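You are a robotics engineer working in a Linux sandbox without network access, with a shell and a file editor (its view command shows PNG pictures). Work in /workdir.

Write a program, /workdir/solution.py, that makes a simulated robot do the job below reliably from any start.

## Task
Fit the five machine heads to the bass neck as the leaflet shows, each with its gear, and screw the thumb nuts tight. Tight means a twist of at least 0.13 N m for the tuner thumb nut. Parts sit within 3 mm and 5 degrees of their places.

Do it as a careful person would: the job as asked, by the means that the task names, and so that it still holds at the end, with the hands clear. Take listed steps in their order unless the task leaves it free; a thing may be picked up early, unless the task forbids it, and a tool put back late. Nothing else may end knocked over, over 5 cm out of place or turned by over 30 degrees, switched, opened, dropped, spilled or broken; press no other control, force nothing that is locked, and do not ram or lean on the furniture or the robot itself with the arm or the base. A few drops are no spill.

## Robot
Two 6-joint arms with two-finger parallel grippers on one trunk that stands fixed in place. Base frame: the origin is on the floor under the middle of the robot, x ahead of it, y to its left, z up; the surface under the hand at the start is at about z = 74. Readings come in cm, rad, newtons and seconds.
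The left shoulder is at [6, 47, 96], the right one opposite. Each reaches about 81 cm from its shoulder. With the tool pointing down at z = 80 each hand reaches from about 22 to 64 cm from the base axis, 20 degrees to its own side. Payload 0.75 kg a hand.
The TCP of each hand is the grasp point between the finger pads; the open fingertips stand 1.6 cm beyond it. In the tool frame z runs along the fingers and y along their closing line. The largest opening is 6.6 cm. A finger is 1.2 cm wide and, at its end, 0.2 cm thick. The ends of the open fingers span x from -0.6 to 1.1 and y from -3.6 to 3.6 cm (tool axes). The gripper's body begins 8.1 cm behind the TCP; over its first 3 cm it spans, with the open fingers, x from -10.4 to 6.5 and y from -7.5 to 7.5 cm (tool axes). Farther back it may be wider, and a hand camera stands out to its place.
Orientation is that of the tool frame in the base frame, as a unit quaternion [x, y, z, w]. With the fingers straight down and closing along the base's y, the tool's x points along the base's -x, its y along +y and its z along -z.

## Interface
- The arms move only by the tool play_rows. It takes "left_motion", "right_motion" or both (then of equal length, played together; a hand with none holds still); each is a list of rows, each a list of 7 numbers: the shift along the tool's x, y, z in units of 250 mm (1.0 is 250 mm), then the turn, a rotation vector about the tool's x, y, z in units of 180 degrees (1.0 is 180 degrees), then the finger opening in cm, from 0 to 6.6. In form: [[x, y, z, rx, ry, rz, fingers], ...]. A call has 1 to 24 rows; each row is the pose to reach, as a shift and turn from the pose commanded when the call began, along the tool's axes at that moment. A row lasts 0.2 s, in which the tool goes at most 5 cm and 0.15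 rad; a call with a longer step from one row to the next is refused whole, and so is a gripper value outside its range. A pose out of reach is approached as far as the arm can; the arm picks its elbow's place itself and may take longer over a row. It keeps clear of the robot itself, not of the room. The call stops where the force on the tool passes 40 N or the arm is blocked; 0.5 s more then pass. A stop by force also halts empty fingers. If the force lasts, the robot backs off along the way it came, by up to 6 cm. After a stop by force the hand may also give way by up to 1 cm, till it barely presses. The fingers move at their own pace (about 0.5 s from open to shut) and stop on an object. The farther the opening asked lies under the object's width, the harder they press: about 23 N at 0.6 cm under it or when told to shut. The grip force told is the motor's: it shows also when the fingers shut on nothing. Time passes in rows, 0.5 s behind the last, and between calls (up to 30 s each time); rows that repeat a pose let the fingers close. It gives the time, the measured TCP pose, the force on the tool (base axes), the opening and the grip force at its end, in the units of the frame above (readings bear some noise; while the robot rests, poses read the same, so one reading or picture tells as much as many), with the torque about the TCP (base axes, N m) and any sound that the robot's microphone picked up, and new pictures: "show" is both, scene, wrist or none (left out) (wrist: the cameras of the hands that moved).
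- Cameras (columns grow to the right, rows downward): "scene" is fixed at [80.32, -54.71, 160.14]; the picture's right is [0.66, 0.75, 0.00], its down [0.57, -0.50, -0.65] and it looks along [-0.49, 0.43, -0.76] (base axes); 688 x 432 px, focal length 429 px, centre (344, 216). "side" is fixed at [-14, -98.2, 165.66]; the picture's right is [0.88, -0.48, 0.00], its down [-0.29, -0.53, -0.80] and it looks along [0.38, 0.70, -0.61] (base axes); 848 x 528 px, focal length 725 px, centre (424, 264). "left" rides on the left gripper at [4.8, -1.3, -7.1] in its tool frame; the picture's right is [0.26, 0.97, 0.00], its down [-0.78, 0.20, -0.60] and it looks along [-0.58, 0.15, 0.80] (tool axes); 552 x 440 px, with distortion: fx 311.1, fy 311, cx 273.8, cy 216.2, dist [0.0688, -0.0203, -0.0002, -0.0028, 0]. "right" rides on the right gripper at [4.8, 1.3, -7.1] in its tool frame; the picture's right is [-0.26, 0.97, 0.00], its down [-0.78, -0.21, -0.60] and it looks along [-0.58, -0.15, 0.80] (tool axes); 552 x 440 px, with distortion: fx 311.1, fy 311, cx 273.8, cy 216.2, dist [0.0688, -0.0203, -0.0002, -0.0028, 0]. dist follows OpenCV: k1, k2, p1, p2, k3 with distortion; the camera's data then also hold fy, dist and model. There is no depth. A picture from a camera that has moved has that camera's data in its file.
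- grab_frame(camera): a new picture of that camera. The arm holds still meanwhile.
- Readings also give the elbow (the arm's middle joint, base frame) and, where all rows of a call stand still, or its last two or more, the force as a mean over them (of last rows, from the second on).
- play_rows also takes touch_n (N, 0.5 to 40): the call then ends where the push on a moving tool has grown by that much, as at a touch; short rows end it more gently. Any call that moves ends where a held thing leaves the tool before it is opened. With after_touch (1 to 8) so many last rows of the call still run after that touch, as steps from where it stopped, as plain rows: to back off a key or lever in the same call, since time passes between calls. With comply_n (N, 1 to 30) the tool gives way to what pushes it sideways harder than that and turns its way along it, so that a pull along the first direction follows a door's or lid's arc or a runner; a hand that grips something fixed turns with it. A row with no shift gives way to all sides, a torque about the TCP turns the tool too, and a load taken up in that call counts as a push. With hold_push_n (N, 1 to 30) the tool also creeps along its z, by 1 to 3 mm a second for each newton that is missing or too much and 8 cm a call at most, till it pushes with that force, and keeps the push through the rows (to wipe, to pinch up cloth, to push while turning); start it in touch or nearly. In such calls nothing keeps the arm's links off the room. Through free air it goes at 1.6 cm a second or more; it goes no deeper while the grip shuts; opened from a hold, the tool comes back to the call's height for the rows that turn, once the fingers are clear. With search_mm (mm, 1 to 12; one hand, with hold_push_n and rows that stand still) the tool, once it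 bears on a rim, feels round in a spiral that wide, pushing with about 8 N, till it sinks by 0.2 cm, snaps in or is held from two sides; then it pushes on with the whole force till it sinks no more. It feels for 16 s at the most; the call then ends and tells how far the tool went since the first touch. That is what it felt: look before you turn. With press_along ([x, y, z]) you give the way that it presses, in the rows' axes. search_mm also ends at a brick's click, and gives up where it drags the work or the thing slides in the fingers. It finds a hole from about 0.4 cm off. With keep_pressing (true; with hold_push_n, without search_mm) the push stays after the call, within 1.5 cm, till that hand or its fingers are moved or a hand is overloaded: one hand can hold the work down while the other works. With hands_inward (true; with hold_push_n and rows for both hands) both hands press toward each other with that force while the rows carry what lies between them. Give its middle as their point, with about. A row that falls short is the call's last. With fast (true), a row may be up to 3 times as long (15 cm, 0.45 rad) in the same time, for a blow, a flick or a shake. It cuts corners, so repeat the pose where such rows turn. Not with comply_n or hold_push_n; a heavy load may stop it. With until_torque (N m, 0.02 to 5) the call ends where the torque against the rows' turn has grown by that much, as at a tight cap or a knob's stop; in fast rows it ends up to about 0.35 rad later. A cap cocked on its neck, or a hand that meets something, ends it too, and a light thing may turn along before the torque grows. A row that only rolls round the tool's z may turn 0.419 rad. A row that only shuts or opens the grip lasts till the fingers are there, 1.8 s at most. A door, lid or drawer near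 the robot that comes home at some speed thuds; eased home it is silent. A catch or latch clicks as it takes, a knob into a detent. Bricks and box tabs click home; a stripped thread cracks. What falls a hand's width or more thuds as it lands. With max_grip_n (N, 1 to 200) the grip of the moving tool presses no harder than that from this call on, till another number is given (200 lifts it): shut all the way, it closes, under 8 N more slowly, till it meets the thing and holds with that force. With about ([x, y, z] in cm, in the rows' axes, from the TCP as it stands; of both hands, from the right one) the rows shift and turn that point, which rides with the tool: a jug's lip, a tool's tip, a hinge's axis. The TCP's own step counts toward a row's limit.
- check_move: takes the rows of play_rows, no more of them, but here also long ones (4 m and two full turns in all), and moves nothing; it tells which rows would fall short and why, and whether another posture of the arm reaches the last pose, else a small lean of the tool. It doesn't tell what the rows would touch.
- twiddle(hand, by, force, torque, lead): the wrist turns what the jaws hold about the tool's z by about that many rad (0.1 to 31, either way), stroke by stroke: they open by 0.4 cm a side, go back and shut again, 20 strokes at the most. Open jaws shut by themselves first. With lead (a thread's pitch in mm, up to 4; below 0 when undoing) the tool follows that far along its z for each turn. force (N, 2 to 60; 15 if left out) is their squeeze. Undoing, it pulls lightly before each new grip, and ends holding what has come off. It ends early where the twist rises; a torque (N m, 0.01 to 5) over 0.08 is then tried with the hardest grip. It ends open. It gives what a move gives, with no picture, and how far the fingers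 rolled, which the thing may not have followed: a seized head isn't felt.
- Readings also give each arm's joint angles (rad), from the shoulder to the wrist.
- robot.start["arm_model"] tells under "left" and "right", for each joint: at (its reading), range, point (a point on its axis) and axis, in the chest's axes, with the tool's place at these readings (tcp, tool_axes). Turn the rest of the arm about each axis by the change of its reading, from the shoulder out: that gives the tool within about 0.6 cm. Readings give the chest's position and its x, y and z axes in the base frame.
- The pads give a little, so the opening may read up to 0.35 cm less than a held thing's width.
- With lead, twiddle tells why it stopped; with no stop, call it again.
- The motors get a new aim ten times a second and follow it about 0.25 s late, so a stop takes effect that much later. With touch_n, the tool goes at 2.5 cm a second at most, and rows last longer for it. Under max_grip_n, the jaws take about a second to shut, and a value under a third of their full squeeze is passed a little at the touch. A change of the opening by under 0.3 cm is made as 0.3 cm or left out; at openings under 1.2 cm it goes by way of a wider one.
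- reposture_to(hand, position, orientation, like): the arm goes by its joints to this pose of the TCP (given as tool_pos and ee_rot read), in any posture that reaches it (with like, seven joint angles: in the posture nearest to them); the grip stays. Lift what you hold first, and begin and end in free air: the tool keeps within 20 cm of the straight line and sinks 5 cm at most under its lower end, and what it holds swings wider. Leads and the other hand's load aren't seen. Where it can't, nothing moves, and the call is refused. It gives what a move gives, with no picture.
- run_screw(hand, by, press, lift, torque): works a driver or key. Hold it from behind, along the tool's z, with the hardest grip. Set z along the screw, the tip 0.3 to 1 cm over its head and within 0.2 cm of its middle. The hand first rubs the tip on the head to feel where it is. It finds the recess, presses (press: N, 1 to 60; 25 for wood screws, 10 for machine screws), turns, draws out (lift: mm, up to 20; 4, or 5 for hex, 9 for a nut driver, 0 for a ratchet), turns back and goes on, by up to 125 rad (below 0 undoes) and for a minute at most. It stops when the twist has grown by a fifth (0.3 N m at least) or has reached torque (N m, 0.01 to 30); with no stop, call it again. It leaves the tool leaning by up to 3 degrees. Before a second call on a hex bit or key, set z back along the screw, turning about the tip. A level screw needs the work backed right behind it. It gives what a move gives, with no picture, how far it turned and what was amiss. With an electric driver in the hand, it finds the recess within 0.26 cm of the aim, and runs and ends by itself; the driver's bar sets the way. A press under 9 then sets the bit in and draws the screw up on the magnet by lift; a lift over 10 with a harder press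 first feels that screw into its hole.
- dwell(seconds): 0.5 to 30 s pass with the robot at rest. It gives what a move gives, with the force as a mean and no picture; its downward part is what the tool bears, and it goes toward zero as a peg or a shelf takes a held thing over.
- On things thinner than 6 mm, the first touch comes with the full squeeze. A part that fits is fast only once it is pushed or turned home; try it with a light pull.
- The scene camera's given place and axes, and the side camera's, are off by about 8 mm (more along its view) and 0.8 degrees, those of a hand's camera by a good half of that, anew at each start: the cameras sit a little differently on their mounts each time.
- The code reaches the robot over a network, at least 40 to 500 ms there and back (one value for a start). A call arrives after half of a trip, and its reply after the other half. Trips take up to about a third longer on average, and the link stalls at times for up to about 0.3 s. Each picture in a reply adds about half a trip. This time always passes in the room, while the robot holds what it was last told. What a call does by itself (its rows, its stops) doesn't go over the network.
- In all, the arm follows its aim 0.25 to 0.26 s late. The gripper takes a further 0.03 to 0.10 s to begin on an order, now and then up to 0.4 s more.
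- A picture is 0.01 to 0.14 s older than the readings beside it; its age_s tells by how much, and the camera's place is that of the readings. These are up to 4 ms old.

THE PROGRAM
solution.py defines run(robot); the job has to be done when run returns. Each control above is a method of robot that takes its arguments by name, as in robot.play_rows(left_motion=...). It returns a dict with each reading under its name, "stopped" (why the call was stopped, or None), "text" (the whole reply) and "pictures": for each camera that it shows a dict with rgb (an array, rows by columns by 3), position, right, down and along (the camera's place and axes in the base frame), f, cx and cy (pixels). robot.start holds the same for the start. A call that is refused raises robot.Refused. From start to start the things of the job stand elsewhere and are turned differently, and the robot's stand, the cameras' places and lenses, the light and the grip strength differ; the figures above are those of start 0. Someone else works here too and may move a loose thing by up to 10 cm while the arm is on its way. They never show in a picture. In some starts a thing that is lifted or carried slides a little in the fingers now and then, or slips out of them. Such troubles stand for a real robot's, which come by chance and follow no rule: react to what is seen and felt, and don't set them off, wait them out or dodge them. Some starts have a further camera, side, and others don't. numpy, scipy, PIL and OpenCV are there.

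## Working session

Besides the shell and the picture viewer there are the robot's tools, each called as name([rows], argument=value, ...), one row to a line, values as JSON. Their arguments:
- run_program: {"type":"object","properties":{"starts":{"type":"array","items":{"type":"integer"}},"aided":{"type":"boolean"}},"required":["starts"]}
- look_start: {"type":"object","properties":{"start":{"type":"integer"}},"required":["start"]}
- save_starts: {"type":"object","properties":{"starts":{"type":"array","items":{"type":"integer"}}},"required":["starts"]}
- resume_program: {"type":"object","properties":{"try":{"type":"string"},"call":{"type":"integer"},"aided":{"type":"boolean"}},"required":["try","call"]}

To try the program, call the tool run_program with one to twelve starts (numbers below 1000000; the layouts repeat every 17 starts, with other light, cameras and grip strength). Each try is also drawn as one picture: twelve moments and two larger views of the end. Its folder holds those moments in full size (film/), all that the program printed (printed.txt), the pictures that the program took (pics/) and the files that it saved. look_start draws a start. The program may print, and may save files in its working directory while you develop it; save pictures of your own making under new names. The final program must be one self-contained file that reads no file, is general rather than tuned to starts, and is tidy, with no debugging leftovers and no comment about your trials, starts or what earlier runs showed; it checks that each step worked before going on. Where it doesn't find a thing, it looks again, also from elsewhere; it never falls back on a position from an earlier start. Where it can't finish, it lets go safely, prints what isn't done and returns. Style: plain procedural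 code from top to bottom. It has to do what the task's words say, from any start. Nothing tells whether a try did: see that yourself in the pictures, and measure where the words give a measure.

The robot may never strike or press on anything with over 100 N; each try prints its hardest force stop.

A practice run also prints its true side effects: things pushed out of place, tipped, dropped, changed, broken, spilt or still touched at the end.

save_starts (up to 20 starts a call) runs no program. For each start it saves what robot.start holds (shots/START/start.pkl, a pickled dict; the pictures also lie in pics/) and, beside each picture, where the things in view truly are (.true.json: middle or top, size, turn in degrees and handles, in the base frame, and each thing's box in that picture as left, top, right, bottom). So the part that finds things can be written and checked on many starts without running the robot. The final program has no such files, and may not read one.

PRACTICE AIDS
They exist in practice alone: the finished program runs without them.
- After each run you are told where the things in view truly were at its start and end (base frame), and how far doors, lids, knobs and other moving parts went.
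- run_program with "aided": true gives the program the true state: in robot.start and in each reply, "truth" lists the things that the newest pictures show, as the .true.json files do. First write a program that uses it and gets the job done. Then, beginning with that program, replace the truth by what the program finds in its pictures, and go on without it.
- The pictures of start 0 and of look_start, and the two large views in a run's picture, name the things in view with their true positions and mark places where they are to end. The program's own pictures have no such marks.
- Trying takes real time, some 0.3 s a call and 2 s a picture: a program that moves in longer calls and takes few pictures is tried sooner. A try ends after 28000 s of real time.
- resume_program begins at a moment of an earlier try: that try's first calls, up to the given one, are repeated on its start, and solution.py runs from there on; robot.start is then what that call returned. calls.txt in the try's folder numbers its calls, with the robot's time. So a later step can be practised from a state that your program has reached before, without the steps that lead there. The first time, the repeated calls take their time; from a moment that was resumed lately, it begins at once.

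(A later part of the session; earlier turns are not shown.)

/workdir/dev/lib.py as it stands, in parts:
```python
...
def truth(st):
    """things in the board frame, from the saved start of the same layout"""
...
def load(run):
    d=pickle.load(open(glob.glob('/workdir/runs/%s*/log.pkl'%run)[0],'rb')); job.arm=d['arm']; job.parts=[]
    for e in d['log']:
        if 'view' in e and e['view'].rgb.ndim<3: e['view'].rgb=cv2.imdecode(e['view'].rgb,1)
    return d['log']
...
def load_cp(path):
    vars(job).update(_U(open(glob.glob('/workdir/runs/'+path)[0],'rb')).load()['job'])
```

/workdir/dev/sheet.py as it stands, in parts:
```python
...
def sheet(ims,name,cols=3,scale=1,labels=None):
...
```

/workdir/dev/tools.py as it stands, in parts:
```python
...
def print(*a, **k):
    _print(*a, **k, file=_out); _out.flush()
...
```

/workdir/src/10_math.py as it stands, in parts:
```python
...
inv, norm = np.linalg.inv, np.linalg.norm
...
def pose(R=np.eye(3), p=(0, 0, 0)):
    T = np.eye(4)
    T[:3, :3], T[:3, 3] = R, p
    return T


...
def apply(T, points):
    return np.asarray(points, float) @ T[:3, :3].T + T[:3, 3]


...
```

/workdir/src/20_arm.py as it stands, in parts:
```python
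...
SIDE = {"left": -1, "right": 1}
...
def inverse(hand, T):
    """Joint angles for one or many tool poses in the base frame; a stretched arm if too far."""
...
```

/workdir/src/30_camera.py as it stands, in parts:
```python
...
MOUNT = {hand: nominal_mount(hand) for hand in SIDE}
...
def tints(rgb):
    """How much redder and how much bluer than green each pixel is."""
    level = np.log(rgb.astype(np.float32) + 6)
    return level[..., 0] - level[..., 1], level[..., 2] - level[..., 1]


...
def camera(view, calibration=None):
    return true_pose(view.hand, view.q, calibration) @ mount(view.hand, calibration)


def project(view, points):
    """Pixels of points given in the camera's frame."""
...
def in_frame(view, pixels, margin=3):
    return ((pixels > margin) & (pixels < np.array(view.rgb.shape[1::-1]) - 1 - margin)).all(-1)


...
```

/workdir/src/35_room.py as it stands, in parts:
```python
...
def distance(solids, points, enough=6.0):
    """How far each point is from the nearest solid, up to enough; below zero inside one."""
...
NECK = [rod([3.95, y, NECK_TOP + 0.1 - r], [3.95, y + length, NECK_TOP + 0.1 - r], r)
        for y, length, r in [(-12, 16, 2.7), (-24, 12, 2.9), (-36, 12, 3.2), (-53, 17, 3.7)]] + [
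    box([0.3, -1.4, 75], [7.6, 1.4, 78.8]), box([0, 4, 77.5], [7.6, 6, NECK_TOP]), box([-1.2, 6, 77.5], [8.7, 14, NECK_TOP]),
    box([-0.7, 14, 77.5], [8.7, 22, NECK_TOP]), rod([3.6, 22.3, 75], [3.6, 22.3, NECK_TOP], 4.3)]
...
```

```bash
cd /workdir && cat src/80_job.py dev/init.py dev/tools.py dev/lib.py dev/build.py dev/feas.py dev/show.py dev/mock.py; echo ------; cat exp/e15.py exp/e19.py exp/e21.py
```

```text
# ---------------------------------------------------------------- the job

# Height over the headstock at which each part ends, and at which the fingers let it go.
HEAD.level, HEAD.release, HEAD.insert = 0.0, 0.0, insert_head
GEAR.level, GEAR.release, GEAR.insert = 0.17, 1.0, insert_gear


def fitted(shape, seat):
    return next((part for part in job.parts if part.shape is shape and part.seat == seat), None)


def seat_pose(shape, seat, height):
    base = SEATS[seat] if shape is HEAD else pose(p=[*fitted(HEAD, seat).T[:2, 3], NECK_TOP])
    return shifted(base, height * UP)


def check_seat(part, seat, hand):
    """Look at a part from two sides and note it as fitted if it sits as it should."""
    shape, goal = part.shape, seat_pose(part.shape, seat, part.shape.level)
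    views = look(hand, apply(goal, shape.middle), 16 if shape is HEAD else 13, 2)
    part.T = shifted(goal, 0.25 * UP)
    part.T, quality = refit(part, views, [0.3, 0.3, 0.5, 0.05, 0.05, 0.05], (10, 8, 6, 4, 3, 2))
    off, angle = (part.T - goal)[:3, 3], gap(part.T, goal)[1] if shape is HEAD else np.arccos(min(part.T[2, 2], 1))
    [keep(v, 'seat', H=part.T, shape=shape.look) for v in views]; print('SEAT', shape.name, seat, off.round(2), np.degrees(turn_of(inv(goal) @ part.T)).round(1), 'q %.2f' % quality)  # DEV
    if quality < 0.45 or norm(off[:2]) > 0.3 or off[2] > 0.25 or angle > 0.1:
        raise Trouble("the %s doesn't sit right" % shape.name)
    part.seat = seat


def free_hands():
    """After a mishap: lay down what a hand still holds and draw the hands back."""
    for hand, arm in job.arm.items():
        if arm.part and arm.width < 0.25:
            forget([arm.part])
            arm.part = None
        if arm.part:
            shape = arm.part.shape
            move(hand, shifted(tool(hand), max(NECK_TOP + 4.5 - held_pose(hand)[2, 3], 0) * UP))
            places = (resting_places(arm.part)[:, None] @ shape.spins).reshape(-1, 4, 4)
            costs = grasp_costs(hand, [arm.grasp], shifted(places, 0.1 * UP), obstacles(), 3)[:, 0]
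            put_down(hand, places[costs.argmin()] if np.isfinite(costs.min()) else arm.origin)
        elif room(tool(hand)[None], gripper_points(arm.width), obstacles())[0] < 1:
            set_fingers(hand, max(arm.opening, arm.width + 1))
            move(hand, backed(tool(hand), 3))


def fit_part(shape, seat):
    """Fit one part to a seat."""
    for _ in range(12):
        if not loose(shape):
            survey([shape])
        if not loose(shape):
            continue
        part = min(loose(shape), key=lambda p: norm(middle_of(p) - HEADSTOCK) + 15 * p.tries)
        try:
            for _ in range(4):
                inspect(part)
                step = plan(part, seat_pose(shape, seat, shape.release))
                print('PLAN', job.robot.n, shape.name, seat, step.hand, step.grasp.name, np.degrees(np.arcsin(step.grasp.T[2, 0] if step.grasp.name != 'post' else 0)).round(), step.start[:3, 3].round(1), 'tilt', np.degrees(np.arccos(step.start[2, 2].clip(-1, 1))).round(), step.end[:3, 3].round(1), step.cost.round(2), 'q %.2f' % part.quality)  # DEV
                pick(part, step)
                if step.last:
                    shape.insert(step.hand, step.end, seat)
                    check_seat(part, seat, step.hand)
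                    return
                put_down(step.hand, step.end)
        except Trouble as trouble:
            print("Trying again:", trouble)
            part.tries += 1
            free_hands()
    raise Trouble("a %s can't be fitted" % shape.name)
def begin(robot):
    job.robot, job.parts, job.surveys, job.failed, job.random = robot, [], 0, [], np.random.default_rng(0)
    job.arm = {hand: SimpleNamespace(calibration=np.r_[np.zeros(12), 46.0, -14.0, np.zeros(4)], views=[], casts=[np.zeros(3)],
                                     opening=WIDE, way=np.zeros(6), bias=np.zeros(6), part=None, hold=None,
                                     information=np.diag(CALIBRATION_SPREAD ** -2.0)) for hand in SIDE}
    note(robot.start)
    for arm in job.arm.values():
        arm.aim = arm.read
# ---- development helpers
import pickle as _pk, time as _time, os as _os
np.set_printoptions(suppress=True, precision=3, linewidth=200)
class Counted:
    def __init__(self, robot, n=0):
        self.r, self.n, self.start, self.Refused = robot, n, robot.start, robot.Refused
    def __getattr__(self, name):
        f = getattr(self.r, name)
        def g(**kw):
            self.n += 1
            r = f(**kw)
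            if r.get('stopped') or 'out of reach' in r['text']:
                print('  !', self.n, name, ' | '.join(l for l in r['text'].split('\n') if not any(l.startswith(p) for p in ('clock','left_','right_','chest')))[:300])
            return r
        return g
LOG = []
def keep(view, tag='', **kw):
    LOG.append(dict(tag=tag, view=view, C=camera(view), n=job.robot.n, tools={h: tool(h) for h in SIDE}, q={h: job.arm[h].q for h in SIDE},
                    widths={h: job.arm[h].width for h in SIDE}, **kw))
    return view
def _strip():
    for a in job.arm.values():
        for v in a.views: v.maps = {}
    for e in LOG:
        if 'view' in e: e['view'].maps = {}
_out = open('out.txt', 'w')
_print = print
def print(*a, **k):
    _print(*a, **k, file=_out); _out.flush()
class _P(_pk.Pickler):
    def persistent_id(s, o):
        for sh in (HEAD, GEAR, NUT):
            if o is sh: return sh.look
class _U(_pk.Unpickler):
    def persistent_load(s, i): return dict(metal=HEAD, brass=GEAR, black=NUT)[i]
def save():
    _strip()
    arms = {h: SimpleNamespace(**{**vars(a), 'part': None}) for h, a in job.arm.items()}
    log = [dict(e, view=SimpleNamespace(**{**vars(e['view']), 'rgb': cv2.imencode('.jpg', e['view'].rgb, [1, 97, cv2.IMWRITE_JPEG_SAMPLING_FACTOR, cv2.IMWRITE_JPEG_SAMPLING_FACTOR_444])[1]})) if 'view' in e else e for e in LOG]
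    _pk.dump(dict(log=log, arm=arms), open('log.pkl', 'wb'))
def checkpoint(name):
    _strip()
    d = {k: v for k, v in vars(job).items() if k not in ('robot', 'reply')}
    with open('cp_%s.pkl' % name, 'wb') as f: _P(f).dump(dict(job=d, n=job.robot.n))
    print('checkpoint', name, 'call', job.robot.n, 'clock', job.reply['clock'])
def restore(robot, path):
    d = _U(open(path, 'rb')).load()
    vars(job).update(d['job'])
    job.robot = Counted(robot, d['n'])
    for p in job.parts: p.shape = dict(metal=HEAD, brass=GEAR, black=NUT)[p.shape.look]
    note(robot.start)
    if not hasattr(job, 'failed'): job.failed, job.random = [], np.random.default_rng(0)
def guarded(f):
    import traceback
    def run(robot):
        try: f(robot)
        except Exception as e:
            print(traceback.format_exc()); _print('FAILED', repr(e))
        finally: save()
    return run
def tell(hand, tag='', goal=None):
    a = job.arm[hand]; T = tool(hand)
    s = '' if goal is None else ' miss %s %s' % ((T[:3, 3] - goal[:3, 3]).round(2), np.degrees(turn_of(T[:3, :3] @ goal[:3, :3].T)).round(1))
    print('%d t%.0f %s %s at %s F %s M %s w %.2f g %.0f%s %s' % (job.robot.n, job.reply['clock'], hand[0], tag, T[:3, 3].round(2), a.force, a.moment, a.width, job.reply[hand + '_grip_force'], s, job.reply['stopped'] or ''))
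def said():
    t=job.reply['text']; return ' | '.join(l for l in t.split('\n') if not any(l.startswith(p) for p in ('clock','left_','right_','chest','left joints','right joints')))
LOG=[]
import sys,glob,pickle,time; sys.path.insert(0,'/workdir/dev')
for _f in sorted(glob.glob('/workdir/src/*.py')): exec(compile(open(_f).read(),_f,'exec'))
if 'begin' not in globals(): exec(open('/workdir/dev/init.py').read())
from sheet import sheet
from plot import plot
np.set_printoptions(suppress=True,precision=3,linewidth=200)
exec(open('/workdir/dev/rect.py').read())
exec(open('/workdir/dev/mock.py').read())
import json
def truth(st):
    """things in the board frame, from the saved start of the same layout"""
    T={}
    for f in glob.glob('/workdir/shots/%d/pics/*.true.json'%(st%17)):
        for t in json.load(open(f))['things']: T[(t['name'],tuple(t['centre']))]=t
    B=[(43.1,-17.5),(43.1,-12.5),(48.1,-17.5),(48.1,-22.5),(48.1,-7.5),(38.1,-12.5),(48.1,-17.5),(53.1,-12.5),(48.1,-17.5),(48.1,-12.5),(48.1,-7.5),(48.1,-17.5),(58.1,-17.5),(43.1,-2.5),(48.1,-12.5),(48.1,-17.5),(43.1,-7.5)][st%17]
    out={'machine head':[],'tuner gear':[],'tuner thumb nut':[]}
    for (n,c),t in T.items():
        if n in out: out[n].append((np.array(c)-[*B,0],t['tilt'],t['yaw']))
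    return dict(metal=out['machine head'],brass=out['tuner gear'],black=out['tuner thumb nut']),B

def load(run):
    d=pickle.load(open(glob.glob('/workdir/runs/%s*/log.pkl'%run)[0],'rb')); job.arm=d['arm']; job.parts=[]
    for e in d['log']:
        if 'view' in e and e['view'].rgb.ndim<3: e['view'].rgb=cv2.imdecode(e['view'].rgb,1)
    return d['log']
SH={'metal':HEAD,'brass':GEAR,'black':NUT}
class _U(pickle.Unpickler):
    def persistent_load(s, i): return SH[i]
def load_cp(path):
    vars(job).update(_U(open(glob.glob('/workdir/runs/'+path)[0],'rb')).load()['job'])
import sys,glob
parts=[open(f).read() for f in sorted(glob.glob('/workdir/src/*.py'))]
txt=''.join(parts)
if len(sys.argv)>1:
    if 'def begin(' not in txt: txt+=open('/workdir/dev/init.py').read()
    txt+='\n'+open('/workdir/dev/tools.py').read()
    for f in sys.argv[1:]: txt+='\n'+open(f).read()
open('/workdir/solution.py','w').write(txt.rstrip()+'\n')
compile(txt,'solution.py','exec')
import time; t0=time.time()
exec(open('/workdir/dev/lib.py').read())
print('import',time.time()-t0, len(HEAD.grasps))
d=pickle.load(open('runs/024_start15/log.pkl','rb')); job.arm=d['arm']; job.parts=[]; job.failed=[]; job.random=np.random.default_rng(0)
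P=lambda shape,T,seat=None: SimpleNamespace(shape=shape,T=T,seat=seat)
def say(m): return '%s %s l%.0f c%.1f%s'%(m.hand[0],m.grasp.name,np.degrees(np.arcsin(m.grasp.T[2,0])),m.cost,'' if m.last else ' >(%.0f,%.0f)'%tuple(m.end[:2,3]))
def chain(part,goal):
    out=[]
    for _ in range(4):
        try: m=plan(part,goal)
        except Trouble as e: out.append('FAIL'); break
        out.append(say(m)); part.T=m.end
        if m.last: break
    return ' | '.join(out)
for st in map(int,sys.argv[1:]):
    tr,B=truth(st)
    for a in job.arm.values(): a.calibration=np.r_[np.zeros(12),*B,np.zeros(4)]
    job.parts=[]; print(st,B); t0=time.time()
    for k,(c,t,y) in enumerate(sorted(tr['metal'],key=lambda t:t[0][1])):
        R=rot_z(np.radians(y))@LYING; T=pose(R,c-R@[2.67,1.08,-0.8]); T[2,3]=ground(c)+2.15
        if t<10: T=RACK_SEATS[2+k%2]
        p=P(HEAD,T); job.parts.append(p); print('  H',k,c.round(0),chain(p,SEATS[k])); p.T=SEATS[k]
    for k in range(5):
        p=P(GEAR,pose(p=PEGS[k])); job.parts.append(p); g=pose(p=SEATS[k][:3,3]+0.17*UP); print('  G',k,chain(p,shifted(g,0.3*UP))); p.T=g
    for k,(c,t,y) in enumerate(tr['black']):
        R=rot_y(-np.radians(t)); p=P(NUT,pose(R,c+0.05*UP-R@NUT.middle)); job.parts.append(p); g=pose(p=SEATS[k][:3,3]+0.87*UP); print('  N',k,c.round(0),chain(p,shifted(g,0.5*UP))); p.T=g
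    print('  %.0f s'%(time.time()-t0))
exec(open('/workdir/dev/lib.py').read())
run=sys.argv[1]; tags=sys.argv[2].split(','); cols=int(sys.argv[3]); sc=float(sys.argv[4]); pad=int(sys.argv[5]) if len(sys.argv)>5 else 0
L=load(run)
SH={'metal':HEAD,'brass':GEAR,'black':NUT}; ims=[];lab=[]
for e in L:
    if 'view' not in e: continue
    if tags!=['all'] and e['tag'] not in tags and str(e['n']) not in tags: continue
    v=e['view']; sh=SH[e.get('shape','metal')]
    if 'H' in e or 'held' in e:
        M=inv(e['C'])@e['H'] if 'H' in e else inv(mount(v.hand))@e['held']
        ims.append(draw(v,M,sh,sc,pad,full=not pad))
    else: ims.append(cv2.resize(v.rgb,None,fx=sc if not pad else 0.6,fy=sc if not pad else 0.6))
    lab.append('%d %s'%(e['n'],e['tag']))
sheet(ims,'v/a.png',cols,labels=lab)
class Mock:
    """kinematics only"""
    class Refused(Exception): pass
    def __init__(s,q):
        s.T={h:forward(h,q[h]) for h in SIDE}; s.w={h:6.6 for h in SIDE}; s.n=0; s.rows=0; s.start=s.reply(); s.trace=[]
    def reply(s,text=''):
        r=dict(stopped=None,text=text,clock=s.rows*0.2+s.n*0.7)
        for h in SIDE:
            r[h+'_tool_pos']=s.T[h][:3,3]; r[h+'_ee_rot']=Rotation.from_matrix(s.T[h][:3,:3]).as_quat(); r[h+'_width']=s.w[h]
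            r[h+'_joint angles']=np.insert(inverse(h,s.T[h]),2,0); r[h+'_contact_force']=np.zeros(3); r[h+'_moment']=np.zeros(3); r[h+'_grip_force']=0
        return r
    def play_rows(s,**kw):
        s.n+=1
        for h in SIDE:
            if h+'_motion' in kw:
                T0=last=s.T[h]; assert 1<=len(kw[h+'_motion'])<=24
                for r in kw[h+'_motion']:
                    T=T0@pose(turn(np.array(r[3:6])*np.pi),np.array(r[:3])*25); g=gap(last,T); assert g[0]<=5 and g[1]<=0.15,g
                    last=T; s.rows+=1; s.trace.append((h,T))
                s.T[h]=T; s.w[h]=r[6]
        return s.reply()
def mock_from(arms):
    job.arm=arms; m=Mock({h:arms[h].q for h in SIDE}); job.robot=m; note(m.start)
    for a in arms.values(): a.aim=a.read
    return m
------
@guarded
def run(robot):
    begin(Counted(robot))
    park('right'); find_board('left'); calibrate_arm('left')
    job.arm['right'].calibration[12:15]=job.arm['left'].calibration[12:15]
    park('left'); find_board('right'); calibrate_arm('right')
    survey([HEAD,GEAR,NUT])
    for a in job.arm.values(): a.views=a.views[:1]
    checkpoint('over')
    for p in job.parts: print(p.shape.name,middle_of(p).round(1),round(p.quality,2))
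    for shape in (HEAD, GEAR):
        for seat in range(5):
            fit_part(shape, seat)
        checkpoint(shape.look)
def arc(hand, centre, grasp, first, last):
    angles = np.linspace(first, last, int(abs(last - first) / 0.125) + 2)[1:]
    return joints_for(hand, np.array([pose(rot_z(a), centre) for a in angles]) @ grasp.T)
@guarded
def run(robot):
    restore(robot,'/workdir/runs/030_start5/cp_brass.pkl')
    NUT.level, NUT.release = 0.87, 1.36
    forget(loose(GEAR))
    seat=2
    part=min(loose(NUT), key=lambda p: norm(middle_of(p) - [-11,7,75]))
    inspect(part)
    allg=NUT.grasps; NUT.grasps=[g for g in allg if abs(g.T[2,0])<0.01]
    step=plan(part, seat_pose(NUT,seat,NUT.release))
    print('PLAN', step.hand, np.degrees(np.arcsin(step.grasp.T[2,0])), step.start[:3,3], step.end[:3,3], step.cost)
    pick(part,step); hand=step.hand; arm=job.arm[hand]
    place=over_stud(hand,step.end,seat)
    there=shifted(place,0.35*tool(hand)[:3,1]*[1,1,0])
    rim=touch_down(hand,there,0.14); lower(hand,there,rim+0.6,0)
    feel_in(hand,place,rim,0.085)
    c=held_pose(hand)[:3,3].copy(); print('in at',c-place[:3,3],'q',arm.q)
    g=step.grasp; a0=np.arctan2(*(tool(hand)@inv(g.T))[1::-1,0])
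    def tau(): return 'Mz %.3f F %s w %.2f g %.0f lag %.1f'%(arm.moment[2],arm.force,arm.width,job.reply[hand+'_grip_force'],1000*turn_of(arm.read[:3,:3]@arm.aim[:3,:3].T)[2])
    A=2.0 if arm.q[5]*SIDE[hand]<0.9 else 1.0
    H=1.0
    follow(hand,arc(hand,c-0.2*UP,g,a0,a0-A),learn=0); print('first',tau(),said())
    N=pose(p=c); c[2]=NECK_TOP+H
    total=A; stops=0
    for k in range(22):
        set_fingers(hand,g.opening)
        follow(hand,arc(hand,c,g,a0-A,a0),learn=0.5)
        if k%2==0:
            v=keep(snap(hand),'own',H=N,shape='black')
            N,share=fit(NUT,on_board([v]),N,[.05,.05,.3,.001,.001,.001],[6,4,3,2]); print('   nut',(N[:3,3]-[*c[:2],NECK_TOP]).round(2),round(share,2)); LOG[-1]['H']=N
        set_fingers(hand,0,max_grip_n=10)
        s=follow(hand,arc(hand,c-0.15*UP,g,a0,a0-A),learn=0,until_torque=0.08); total+=A
        print(job.robot.n,k,'total %.1f'%total,tau(),'at %.2f'%wrap(np.arctan2(*(tool(hand)@inv(g.T))[1::-1,0])-a0),said())
        stops+=bool(s)
        if stops==2: break
    for force in (5,10,15,200,200):
        set_fingers(hand,g.opening)
        move(hand,pose(rot_z(a0),c)@g.T); move(hand,pose(rot_z(a0),c)@g.T)
        set_fingers(hand,0,max_grip_n=force); print('grip',force,tau())
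        for k in range(8):
            follow(hand,arc(hand,c-0.1*UP,g,a0-0.06*k,a0-0.06*(k+1)),learn=0); print('   ',k,tau(),said()[50:])
        follow(hand,arc(hand,c-0.1*UP,g,a0-0.48,a0-1),learn=0); print('   long',tau(),said()[50:])
    set_fingers(hand,g.opening)
    move(hand,pose(rot_z(a0),c)@g.T); print('free',tau())
    for k in range(4):
        follow(hand,arc(hand,c,g,a0-0.06*k,a0-0.06*(k+1)),learn=0); print('   ',k,tau())
    note(job.robot.twiddle(hand=hand,by=1.0,torque=0.2,lead=1.25)); print(said())
MODE='twiddle13'
def arc(hand, centre, grasp, first, last, step=0.125):
    angles = np.linspace(first, last, int(abs(last - first) / step) + 2)[1:]
    return joints_for(hand, np.array([pose(rot_z(a), centre) for a in angles]) @ grasp.T)
@guarded
def run(robot):
    restore(robot,'/workdir/runs/030_start5/cp_brass.pkl'); forget(loose(GEAR))
    hand='right'; arm=job.arm[hand]; arm.aim=arm.read; arm.bias[:]=0; arm.opening=2.9
    g=[g for g in NUT.grasps if abs(g.T[2,0])<0.01][0]
    c=np.array([1.98,9.64,NECK_TOP+1.0]); a0=np.arctan2(*(tool(hand)@inv(g.T))[1::-1,0])+2.5
    for p in job.parts:
        if p.seat is not None: p.T=pose(SEATS[p.seat][:3,:3],[*p.T[:2,3],NECK_TOP+p.shape.level])
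    def tau():
        r=tool(hand)[:3,3]-c
        return 'Mz %.3f axis %.3f F %s w %.2f g %.0f'%(arm.moment[2],arm.moment[2]+np.cross(r/100,arm.force)[2],arm.force,arm.width,job.reply[hand+'_grip_force'])
    set_fingers(hand,2.9)
    move(hand,pose(rot_z(a0-2.5),c+0.3*UP)@g.T); move(hand,pose(rot_z(a0-2.5),c+0.3*UP)@g.T); follow(hand,arc(hand,c+0.3*UP,g,a0-2.5,a0))
    move(hand,pose(rot_z(a0),c)@g.T)
    A=2.3
    for k in range(6):
        set_fingers(hand,0,max_grip_n=8)
        s=follow(hand,arc(hand,c-0.15*UP,g,a0,a0-A,0.14),learn=0,until_torque=0.08); print(k,tau(),s)
        set_fingers(hand,g.opening)
        follow(hand,arc(hand,c,g,a0-A,a0 if k<5 else a0-1.4,0.14),learn=0.5)
    if MODE.startswith('twiddle'):
        play(hand,[arm.aim],max_grip_n=200)
        note(job.robot.twiddle(hand=hand,by=6.0,torque=int(MODE[7:])/100,lead=0.8)); print(said())
        arm.aim=arm.read
    if MODE=='light':
        for k in range(4):
            set_fingers(hand,0,max_grip_n=5)
            s=follow(hand,arc(hand,c-0.15*UP,g,a0-1.4,a0-2.3,0.03),learn=0,until_torque=0.04); print(k,tau(),s)
            set_fingers(hand,g.opening)
            if s: break
            follow(hand,arc(hand,c,g,a0-2.3,a0-1.4,0.14),learn=0.5)
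    if MODE.startswith('lean'):
        lean=np.radians(int(MODE[4:])); g=min(NUT.grasps,key=lambda g:abs(np.arcsin(g.T[2,0])-lean))
        costs=grasp_costs(hand,[g],pose(p=c)@SPINS,obstacles(),1.0)[:,0]; print(costs.round(2))
        k=np.argmin(sum(np.roll(costs,j) for j in range(7))); print(k,joints_for(hand,pose(rot_z(np.radians(10*k)),c)@g.T)); a0=np.radians(10*k); A=1.04
        move(hand,shifted(tool(hand),4*UP)); travel(hand,backed(pose(rot_z(a0),c)@g.T,3))
        for b in (1.5,0.5,0): move(hand,backed(pose(rot_z(a0),c)@g.T,b),0.4)
        for limit in (0.1,0.1,0.1,0.13,0.13,0.16,0.16,0.2,0.2,0.25,0.25,0.3,0.3):
            set_fingers(hand,0,max_grip_n=200); w=arm.width; bias=arm.bias.copy()
            s=follow(hand,arc(hand,c-0.15*UP,g,a0,a0-A),learn=0,until_torque=limit)
            a=np.arctan2(*(tool(hand)@inv(g.T))[1::-1,0]); print(limit,'w0',w,tau(),'at %.2f'%wrap(a-a0),(tool(hand)@inv(g.T))[:3,3]-c,s and s[:60]); arm.bias=bias
            set_fingers(hand,g.opening)
            follow(hand,arc(hand,c,g,a0+wrap(a-a0),a0),learn=0.5)
    set_fingers(hand,2.9); move(hand,backed(tool(hand),3))
```

View /workdir/start0/pics/000_side.png

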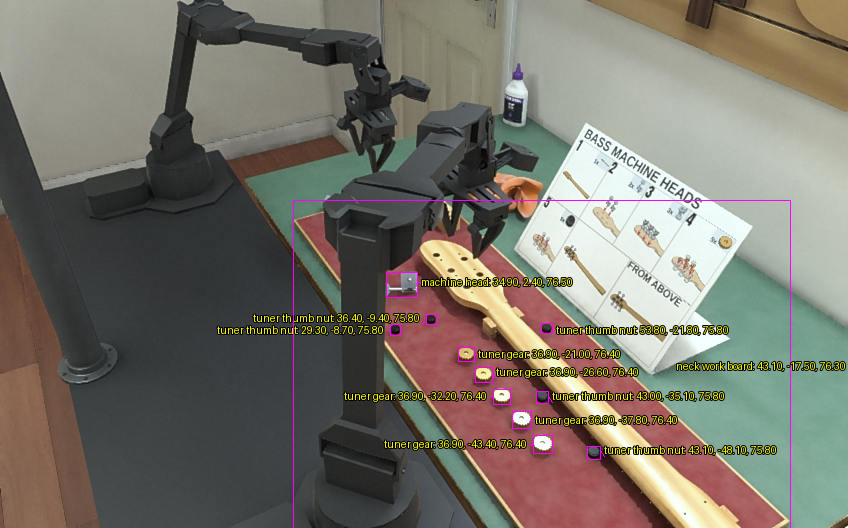

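```bash
cd /workdir && cat dev/rect.py dev/sheet.py dev/plot.py; ls runs | tr '\n' ' '; echo; du -sh runs; df -h . | tail -1; ls runs/030_start0 runs/030_start0/pics | head -30; cat > /tmp/t.py <<'E'
exec(open('/workdir/dev/lib.py').read())
for st in range(17):
    tr,B=truth(st)
    print(st,B,'N',[(*c[:2].round(1).tolist(),int(t)) for c,t,y in tr['black']])
    print('     H',[(*c[:2].round(0).tolist(),int(t)) for c,t,y in tr['metal']])
E
python3 /tmp/t.py
```

```text
def rectify(view,C,T,u,v,ur,vr,off=(0,0,0),res=40,grid=1.0,gain=1.0):
    """picture on the plane through off spanned by u,v of frame T"""
    a=np.arange(ur[0],ur[1],1/res); b=np.arange(vr[0],vr[1],1/res)
    P=np.array(off,float)+a[None,:,None]*np.array(u,float)+b[:,None,None]*np.array(v,float)
    px=project(view,apply(inv(C)@T,P.reshape(-1,3))).reshape(len(b),len(a),2).astype(np.float32)
    im=cv2.remap(view.rgb,px[...,0],px[...,1],cv2.INTER_CUBIC)
    im=(255*(im/255.)**(1/gain)).astype(np.uint8)
    if grid:
        ov=im.copy()
        for x in np.arange(np.ceil(ur[0]/grid)*grid,ur[1],grid):
            X=int(round((x-ur[0])*res)); cv2.line(ov,(X,0),(X,len(b)),(0,255,0) if abs(x)>1e-6 else (255,0,0)); cv2.putText(im,'%g'%x,(X+2,len(b)-4),0,0.4,(255,255,0)); cv2.putText(ov,'%g'%x,(X+2,len(b)-4),0,0.4,(255,255,0))
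        for y in np.arange(np.ceil(vr[0]/grid)*grid,vr[1],grid):
            Y=int(round((y-vr[0])*res)); cv2.line(ov,(0,Y),(len(a),Y),(0,255,0) if abs(y)>1e-6 else (255,0,0)); cv2.putText(im,'%g'%y,(2,Y-2),0,0.4,(255,255,0)); cv2.putText(ov,'%g'%y,(2,Y-2),0,0.4,(255,255,0))
        im=cv2.addWeighted(im,0.65,ov,0.35,0)
    return im
def draw(view,M,shape,scale=3,pad=15,label=None,full=False):
    _,px,_=outline(view,M,shape,4)
    if full or not len(px): lo=np.zeros(2,int); hi=np.array([552,440])
    else: lo=np.maximum(px.min(0).astype(int)-pad,0); hi=px.max(0).astype(int)+pad
    im=cv2.resize(view.rgb[lo[1]:hi[1],lo[0]:hi[0]],None,fx=scale,fy=scale,interpolation=cv2.INTER_CUBIC)
    for p in px: cv2.circle(im,tuple(((p-lo+0.5)*scale*16-8).astype(int)),14,(0,255,0),-1,cv2.LINE_AA,4)
    return im
import sys,cv2,numpy as np
def sheet(ims,name,cols=3,scale=1,labels=None):
    L=[]
    for i,im in enumerate(ims):
        im=cv2.imread(im) if isinstance(im,str) else np.ascontiguousarray(im[...,::-1])
        if scale!=1: im=cv2.resize(im,None,fx=scale,fy=scale,interpolation=cv2.INTER_CUBIC if scale>1 else cv2.INTER_AREA)
        if labels is not None: cv2.putText(im,str(labels[i]),(3,16),0,0.55,(0,255,255),1)
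        L.append(im)
    h=max(i.shape[0] for i in L); w=max(i.shape[1] for i in L)
    L=[cv2.copyMakeBorder(i,0,h-i.shape[0],0,w-i.shape[1],0) for i in L]
    while len(L)%cols: L.append(L[0]*0)
    cv2.imwrite(name,np.vstack([np.hstack(L[i:i+cols]) for i in range(0,len(L),cols)]))
if __name__=='__main__':
    sheet(sys.argv[4:],sys.argv[1],int(sys.argv[2]),float(sys.argv[3]),[a.split('/')[-1][:-4] for a in sys.argv[4:]])
import numpy as np,cv2
COL=[(200,0,0),(0,140,0),(0,0,220),(0,160,200),(180,0,180),(120,120,0),(0,0,0)]
def plot(series,w=500,h=300,title='',dots=True,lines=True):
    im=np.full((h,w,3),255,np.uint8)
    X=np.concatenate([np.asarray(s[0],float) for s in series]);Y=np.concatenate([np.asarray(s[1],float) for s in series])
    x0,x1,y0,y1=X.min(),X.max()+1e-9,Y.min(),Y.max()+1e-9
    f=lambda x,y:(int(45+(x-x0)/(x1-x0)*(w-55)),int(h-20-(y-y0)/(y1-y0)*(h-40)))
    for t in np.linspace(0,1,5):
        y=y0+t*(y1-y0); cv2.line(im,f(x0,y),f(x1,y),(225,225,225)); cv2.putText(im,'%.3g'%y,(0,f(x0,y)[1]),0,0.38,(0,0,0))
        x=x0+t*(x1-x0); cv2.line(im,f(x,y0),f(x,y1),(225,225,225)); cv2.putText(im,'%.3g'%x,(f(x,y0)[0]-15,h-4),0,0.38,(0,0,0))
    if y0<0<y1: cv2.line(im,f(x0,0),f(x1,0),(150,150,150))
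    for k,(x,y) in enumerate(series):
        P=[f(a,b) for a,b in zip(x,y)]
        if lines:
            for a,b in zip(P,P[1:]): cv2.line(im,a,b,COL[k%7],1,cv2.LINE_AA)
        if dots:
            for a in P: cv2.circle(im,a,2,COL[k%7],-1)
    cv2.putText(im,title,(50,13),0,0.45,(0,0,0))
    return im[...,::-1]
002_start1 003_start0 004_start0 005_start0 006_start0 006_start1 006_start2 006_start3 007_start0 007_start13 007_start3 008_start3 008_start9 009_start3 010_start9 011_start9 012_start9 013_start9 014_start9 015_start9 016_start9 017_start9 018_start9 019_start9 020_start9 021_start9 022_start0 022_start10 022_start12 022_start3 023_start0 023_start10 023_start12 023_start3 024_start10 024_start12 024_start15 025_start12 026_start15 027_start5 028_start15 029_start0 029_start5 029_start9 030_start0 030_start5 030_start9 031_start22 031_start9 032_start5 033_start5 034_start5 035_start5 036_start5 037_start5 038_start5 039_start5 040_start5 
1.8G	runs
/dev/vda        252G  3.5G   78G   5% /
runs/030_start0:
calls.txt
cp_over.pkl
film
film.png
log.pkl
out.txt
pics
printed.txt
solution.py

runs/030_start0/pics:
000_left.json
000_left.png
000_right.json
000_right.png
000_scene.json
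000_scene.png
000_side.json
000_side.png
003_left.json
003_left.png
006_left.json
006_left.png
009_left.json
009_left.png
011_left.json
011_left.png
014_left.json
014_left.png
0 (43.1, -17.5) N [(-6.7, 8.1, 0), (10.7, -4.3, 0), (-13.8, 8.8, 0), (-0.1, -17.6, 0), (0.0, -30.6, 0)]
     H [(0.0, 57.0, 58), (7.0, 44.0, 58), (-8.0, 20.0, 58), (-9.0, 51.0, 26), (-6.0, 34.0, 58)]
1 (43.1, -12.5) N [(14.3, 4.9, 0), (-15.1, -6.9, 0), (-5.4, 0.9, 0), (10.9, -0.4, 0), (-11.6, -33.4, 0)]
     H [(6.0, 52.0, 57), (0.0, 42.0, 30), (-9.0, 26.0, 58), (-3.0, 51.0, 3), (-14.0, 37.0, 58)]
2 (48.1, -17.5) N [(-0.6, 0.4, 0), (-18.4, -9.3, 0), (12.0, -5.8, 0), (-5.6, 3.9, 0), (-0.4, -29.3, 0)]
     H [(7.0, 60.0, 58), (-10.0, 32.0, 58), (6.0, 34.0, 58), (-10.0, 55.0, 78), (-12.0, 24.0, 58)]
3 (48.1, -22.5) N [(11.6, -6.6, 0), (-0.5, -5.7, 0), (-5.9, 4.7, 0), (-12.4, -23.2, 0), (-18.6, -16.5, 0)]
     H [(12.0, 56.0, 45), (9.0, 41.0, 0), (9.0, 34.0, 0), (-9.0, 58.0, 58), (-12.0, 12.0, 58)]
4 (48.1, -7.5) N [(-7.2, 2.4, 0), (-0.4, -7.4, 0), (-12.3, -19.5, 0), (-13.8, 8.5, 0), (-6.2, -30.2, 0)]
     H [(8.0, 55.0, 29), (9.0, 41.0, 3), (-14.0, 20.0, 59), (-15.0, 49.0, 57), (-14.0, 38.0, 60)]
5 (38.1, -12.5) N [(-11.1, 6.7, 0), (-1.2, -10.4, 0), (9.3, 0.1, 0), (-11.7, -1.9, 0), (-10.1, -27.8, 0)]
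     H [(13.0, 56.0, 40), (-1.0, 36.0, 58), (10.0, 36.0, 9), (-5.0, 60.0, 58), (-16.0, 19.0, 57)]
6 (48.1, -17.5) N [(-7.2, 5.6, 0), (8.9, -6.9, 0), (7.9, -3.1, 0), (-18.2, -20.7, 0), (-12.0, -30.6, 0)]
     H [(12.0, 53.0, 64), (3.0, 40.0, 58), (-15.0, 28.0, 61), (-8.0, 57.0, 41), (-10.0, 42.0, 58)]
7 (53.1, -12.5) N [(-3.6, 3.1, 0), (-1.0, -7.2, 0), (0.3, -17.0, 0), (-1.9, 6.7, 0), (-4.9, -33.6, 0)]
     H [(3.0, 53.0, 35), (9.0, 41.0, 0), (12.0, 31.0, 8), (-7.0, 50.0, 3), (-18.0, 38.0, 78)]
8 (48.1, -17.5) N [(-3.0, 10.4, 0), (-9.6, 4.3, 0), (10.8, -0.3, 0), (-15.1, 10.9, 0), (-5.2, -31.2, 0)]
     H [(8.0, 51.0, 19), (9.0, 41.0, 0), (-15.0, 21.0, 35), (-8.0, 53.0, 57), (-9.0, 37.0, 30)]
9 (48.1, -12.5) N [(11.8, 7.2, 0), (-5.0, 2.3, 0), (-6.8, 10.5, 0), (8.2, -14.9, 0), (-10.3, -32.5, 0)]
     H [(14.0, 57.0, 58), (9.0, 41.0, 0), (9.0, 34.0, 0), (-4.0, 58.0, 58), (-7.0, 34.0, 58)]
10 (48.1, -7.5) N [(-18.5, 3.0, 0), (-18.2, 10.1, 90), (-16.2, -13.4, 0), (10.9, 0.6, 0), (-16.0, -32.8, 0)]
     H [(10.0, 57.0, 58), (-13.0, 39.0, 58), (8.0, 31.0, 3), (-2.0, 57.0, 58), (-16.0, 18.0, 57)]
11 (48.1, -17.5) N [(-7.0, 5.8, 0), (-1.6, -11.6, 0), (10.2, -0.6, 0), (-16.2, -6.6, 0), (-2.4, -25.3, 0)]
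     H [(10.0, 56.0, 39), (8.0, 38.0, 58), (-12.0, 20.0, 58), (1.0, 55.0, 60), (-13.0, 33.0, 58)]
12 (58.1, -17.5) N [(-16.3, -13.3, 0), (10.2, 5.5, 0), (-2.3, -5.8, 0), (-15.5, -17.7, 0), (-13.4, -31.2, 0)]
     H [(11.0, 60.0, 58), (-10.0, 27.0, 58), (-18.0, 33.0, 78), (-5.0, 55.0, 58), (-15.0, 43.0, 35)]
13 (43.1, -2.5) N [(12.9, -5.4, 0), (-11.5, 5.3, 0), (-15.8, -17.0, 0), (10.7, 1.6, 0), (-15.2, -26.4, 0)]
     H [(15.0, 52.0, 55), (2.0, 45.0, 37), (9.0, 31.0, 3), (1.0, 57.0, 58), (-9.0, 30.0, 58)]
14 (48.1, -12.5) N [(11.0, 5.2, 0), (-18.4, -1.7, 0), (-2.4, -3.6, 0), (-13.7, 0.6, 0), (-16.5, -27.4, 0)]
     H [(-17.0, 47.0, 57), (14.0, 39.0, 3), (-11.0, 26.0, 58), (-4.0, 52.0, 18), (-1.0, 38.0, 3)]
15 (48.1, -17.5) N [(-10.0, 4.8, 0), (-4.9, 6.6, 0), (-17.8, -19.5, 107), (-11.6, -22.5, 0), (-0.7, -31.0, 0)]
     H [(8.0, 57.0, 58), (2.0, 43.0, 58), (4.0, 30.0, 58), (-3.0, 58.0, 58), (-13.0, 32.0, 58)]
16 (43.1, -7.5) N [(-2.4, 2.4, 0), (-8.3, 7.5, 0), (-16.7, -5.7, 0), (-14.9, -10.5, 0), (-10.2, -23.9, 0)]
     H [(8.0, 55.0, 78), (6.0, 41.0, 4), (16.0, 28.0, 57), (-12.0, 54.0, 78), (-19.0, 37.0, 78)]
```

```bash
cd /workdir && cat runs/030_start0/pics/009_left.json; ls runs/030_start0/pics/*.png | wc -l; cat >> dev/lib.py <<'E'
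def pic_views(run,lo=1,hi=9999):
    out=[]
    for f in sorted(glob.glob('/workdir/runs/%s/pics/*.json'%run)):
        b=f.split('/')[-1][:-5]
        if 'true' in b: continue
        n,h=b.split('_')[:2]
        if h not in SIDE or not lo<=int(n)<=hi: continue
        j=json.load(open(f)); j=j.get('camera',j)
        C=pose(Rotation.from_matrix(np.stack([j[k] for k in ('right','down','along')],1)).as_matrix(),j['position'])
        q=inverse(h,C@inv(MOUNT[h])); rgb=cv2.imread(f[:-5]+'.png')[...,::-1].copy()
        out.append(SimpleNamespace(n=int(n),hand=h,q=q,width=6.6,K=np.array([[j['f'],0,j['cx']],[0,j['fy'],j['cy']],[0,0,1]]),dist=np.array(j['dist'],float),rgb=rgb,maps={},gains=np.ones(3,np.float32),other=(np.array([0.,0,1.5,0,1.5,0]),6.6)))
    return out
E
cat > /tmp/t.py <<'E'
exec(open('/workdir/dev/lib.py').read())
load_cp('030_start0/cp_over.pkl')
V=pic_views('030_start0',1,110)
print([(v.n,v.hand[0],camera(v)[:3,3].round().tolist()) for v in V])
E
python3 /tmp/t.py; grep -n checkpoint runs/030_start0/out.txt
```

```text
{"position": [38.24, 29.22, 98.72], "right": [-0.5318, 0.8386, -0.1176], "down": [0.8361, 0.5421, 0.0846], "along": [0.1347, -0.0534, -0.9895], "f": 311.1, "cx": 273.8, "cy": 216.2, "fy": 311.0, "dist": [0.0688, -0.0203, -0.0002, -0.0028, 0], "model": "radial", "age_s": 0.039}109
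[(3, 'l', [-11.0, 25.0, 102.0]), (6, 'l', [-5.0, 46.0, 99.0]), (9, 'l', [-5.0, 46.0, 99.0]), (11, 'l', [-8.0, 12.0, 98.0]), (14, 'l', [4.0, 14.0, 96.0]), (16, 'l', [8.0, 21.0, 95.0]), (19, 'l', [-7.0, 46.0, 99.0]), (23, 'l', [-7.0, 39.0, 98.0]), (26, 'l', [12.0, 53.0, 97.0]), (29, 'l', [-10.0, 50.0, 98.0]), (35, 'r', [-11.0, 16.0, 102.0]), (37, 'r', [-4.0, 8.0, 96.0]), (40, 'r', [-4.0, 9.0, 95.0]), (44, 'r', [-3.0, 9.0, 97.0]), (47, 'r', [-10.0, 13.0, 97.0]), (49, 'r', [2.0, 2.0, 102.0]), (52, 'r', [-0.0, 7.0, 94.0]), (55, 'r', [0.0, 6.0, 96.0]), (57, 'r', [4.0, 15.0, 96.0]), (60, 'r', [-3.0, 5.0, 99.0]), (62, 'r', [-11.0, -10.0, 103.0]), (65, 'r', [-14.0, -19.0, 105.0]), (67, 'r', [-15.0, -27.0, 106.0]), (70, 'r', [3.0, -31.0, 104.0]), (72, 'r', [9.0, -25.0, 103.0]), (75, 'r', [10.0, -10.0, 103.0]), (81, 'l', [5.0, 34.0, 102.0]), (83, 'l', [-6.0, 34.0, 103.0]), (85, 'l', [-7.0, 44.0, 106.0]), (88, 'l', [-8.0, 53.0, 106.0]), (90, 'l', [4.0, 58.0, 105.0]), (92, 'l', [7.0, 46.0, 105.0]), (95, 'l', [-1.0, 25.0, 94.0]), (97, 'l', [-15.0, 13.0, 94.0]), (99, 'l', [-17.0, 28.0, 91.0]), (103, 'r', [-10.0, 9.0, 84.0]), (105, 'r', [-10.0, 9.0, 84.0])]
1:checkpoint over call 71 clock 142.9
```

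```bash
cd /workdir && cat > /tmp/t.py <<'E'
exec(open('/workdir/dev/lib.py').read())
load_cp('030_start0/cp_over.pkl')
V={v.n:v for v in pic_views('030_start0',1,110)}
rm=[62,65,67,70,72,75]
sheet([V[n].rgb for n in rm],'v/a.png',3,labels=rm)
E
rm -f v/a.png; python3 /tmp/t.py
```

```text
(no output)
```

View /workdir/v/a.png

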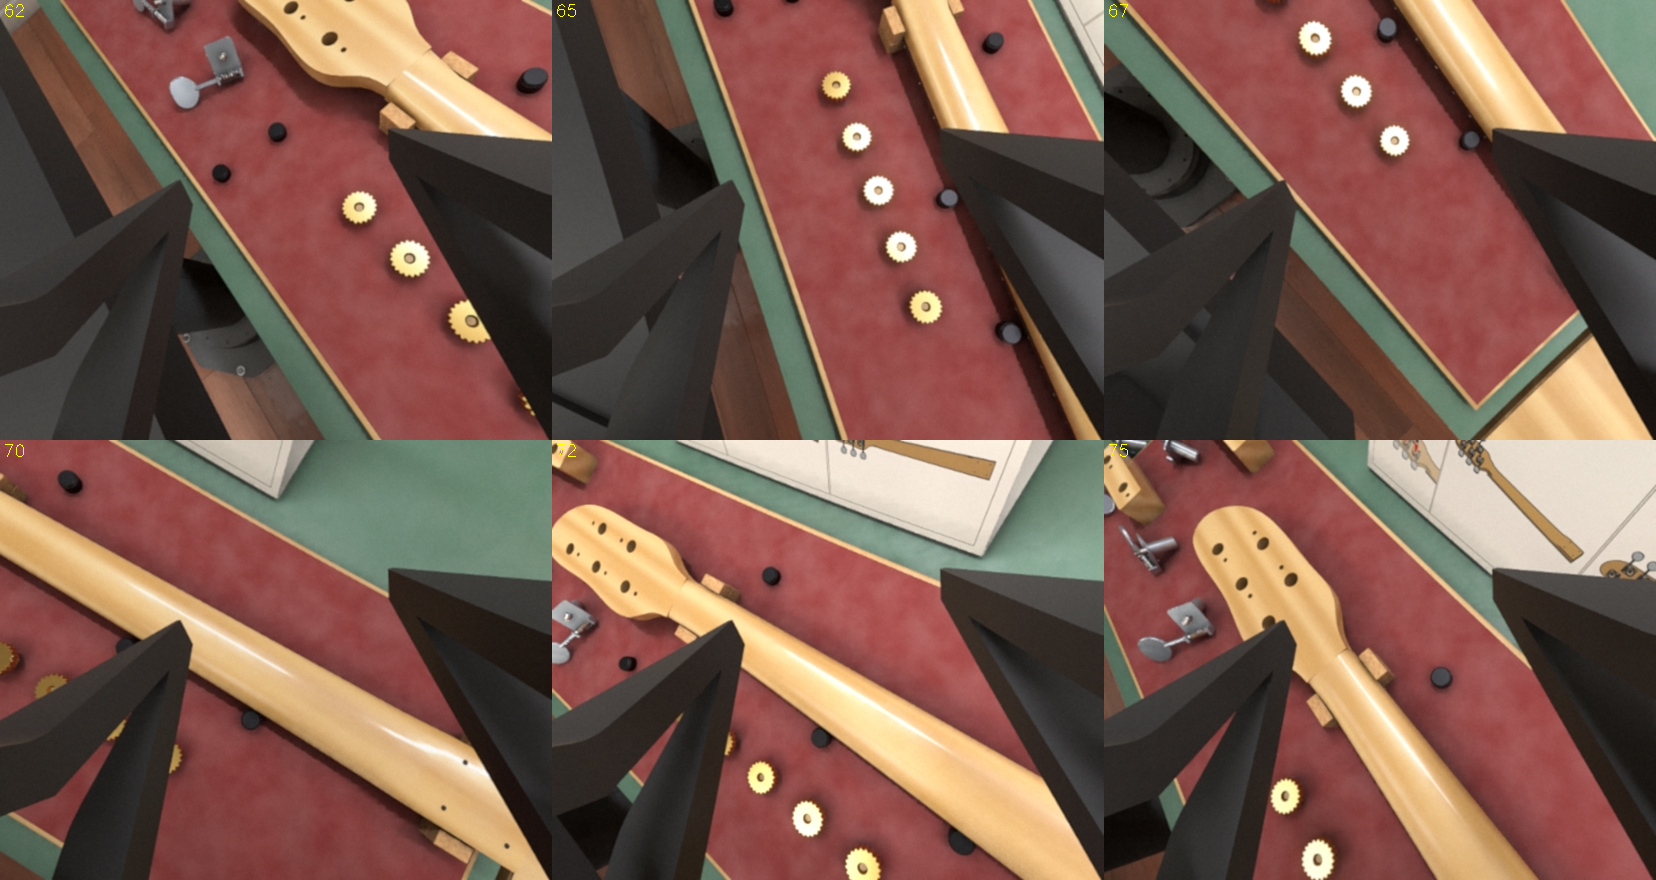

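```bash
cd /workdir && cat > /tmp/t.py <<'E'
exec(open('/workdir/dev/lib.py').read())
res=0.1
ys=[-45,-38,-31,-24,-17,-10,-4,-2,0,1.8,3,4.5,6,7.5,9,11,14,18,22]
xs=np.arange(-3,11,res); zs=np.arange(80.5,75,-res)
P=np.stack(np.meshgrid(xs,ys,zs,indexing='ij'),-1)
free=np.zeros(P.shape[:-1]); 
xs2=np.arange(-3,11,res); ys2=np.arange(-8,28,res)
P2=np.stack(np.meshgrid(xs2,ys2,[76.5,77.5,78.3,79.0],indexing='ij'),-1); free2=np.zeros(P2.shape[:-1])
for run in ['030_start0','030_start5','030_start9']:
    load_cp(run+'/cp_over.pkl')
    for v in pic_views(run,1,9999):
        red,blue=tints(v.rgb)
        m=(red>0.35)&(blue>-0.25)&(blue<0.3)
        m=cv2.erode(m.astype(np.uint8),np.ones((2,2),np.uint8))
        C=camera(v)
        for Q,F in ((P,free),(P2,free2)):
            loc=apply(inv(C),Q.reshape(-1,3)); px=project(v,loc); ok=in_frame(v,px)&(loc[:,2]>3)&(loc[:,2]<32)
            x,y=np.round(px[ok]).astype(int).T
            f=np.zeros(len(px)); f[ok]=m[y,x]; F+=f.reshape(F.shape)
np.savez('/tmp/carve.npz',free=free,free2=free2)
ims=[]
for k,y in enumerate(ys):
    im=np.clip(free[:,k].T*60,0,255).astype(np.uint8); im=cv2.cvtColor(cv2.resize(im,None,fx=3,fy=3,interpolation=0),cv2.COLOR_GRAY2RGB)
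    d=distance(NECK,P[:,k]).T; d=cv2.resize(d,None,fx=3,fy=3)
    im[abs(d)<0.03]=(255,0,0)
    for x in range(-2,11,2): cv2.line(im,(int((x+3)*30),150),(int((x+3)*30),165),(0,200,0)); cv2.putText(im,str(x),(int((x+3)*30),148),0,0.4,(0,200,0))
    for z in range(76,81): cv2.line(im,(0,int((80.5-z)*30)),(12,int((80.5-z)*30)),(0,200,0)); cv2.putText(im,str(z),(14,int((80.5-z)*30)+4),0,0.4,(0,200,0))
    ims.append(im)
sheet(ims,'v/a.png',4,labels=['      y=%g'%y for y in ys])
ims=[]
for k in range(4):
    im=np.clip(free2[:,:,k].T*60,0,255).astype(np.uint8); im=cv2.cvtColor(cv2.resize(im,None,fx=2.5,fy=2.5,interpolation=0),cv2.COLOR_GRAY2RGB)
    d=cv2.resize(distance(NECK,P2[:,:,k]).T,None,fx=2.5,fy=2.5); im[abs(d)<0.03]=(255,0,0)
    for x in range(-2,11,2): cv2.putText(im,'|%d'%x,(int((x+3)*25),890),0,0.4,(0,200,0))
    for y in range(-6,28,2): cv2.putText(im,'_%d'%y,(0,int((y+8)*25)),0,0.4,(0,200,0))
    ims.append(im)
sheet(ims,'v/b.png',4,labels=[76.5,77.5,78.3,79.0])
E
rm -f v/a.png; time python3 /tmp/t.py
```

```text
real	0m28.851s
user	0m45.866s
sys	0m1.047s
```

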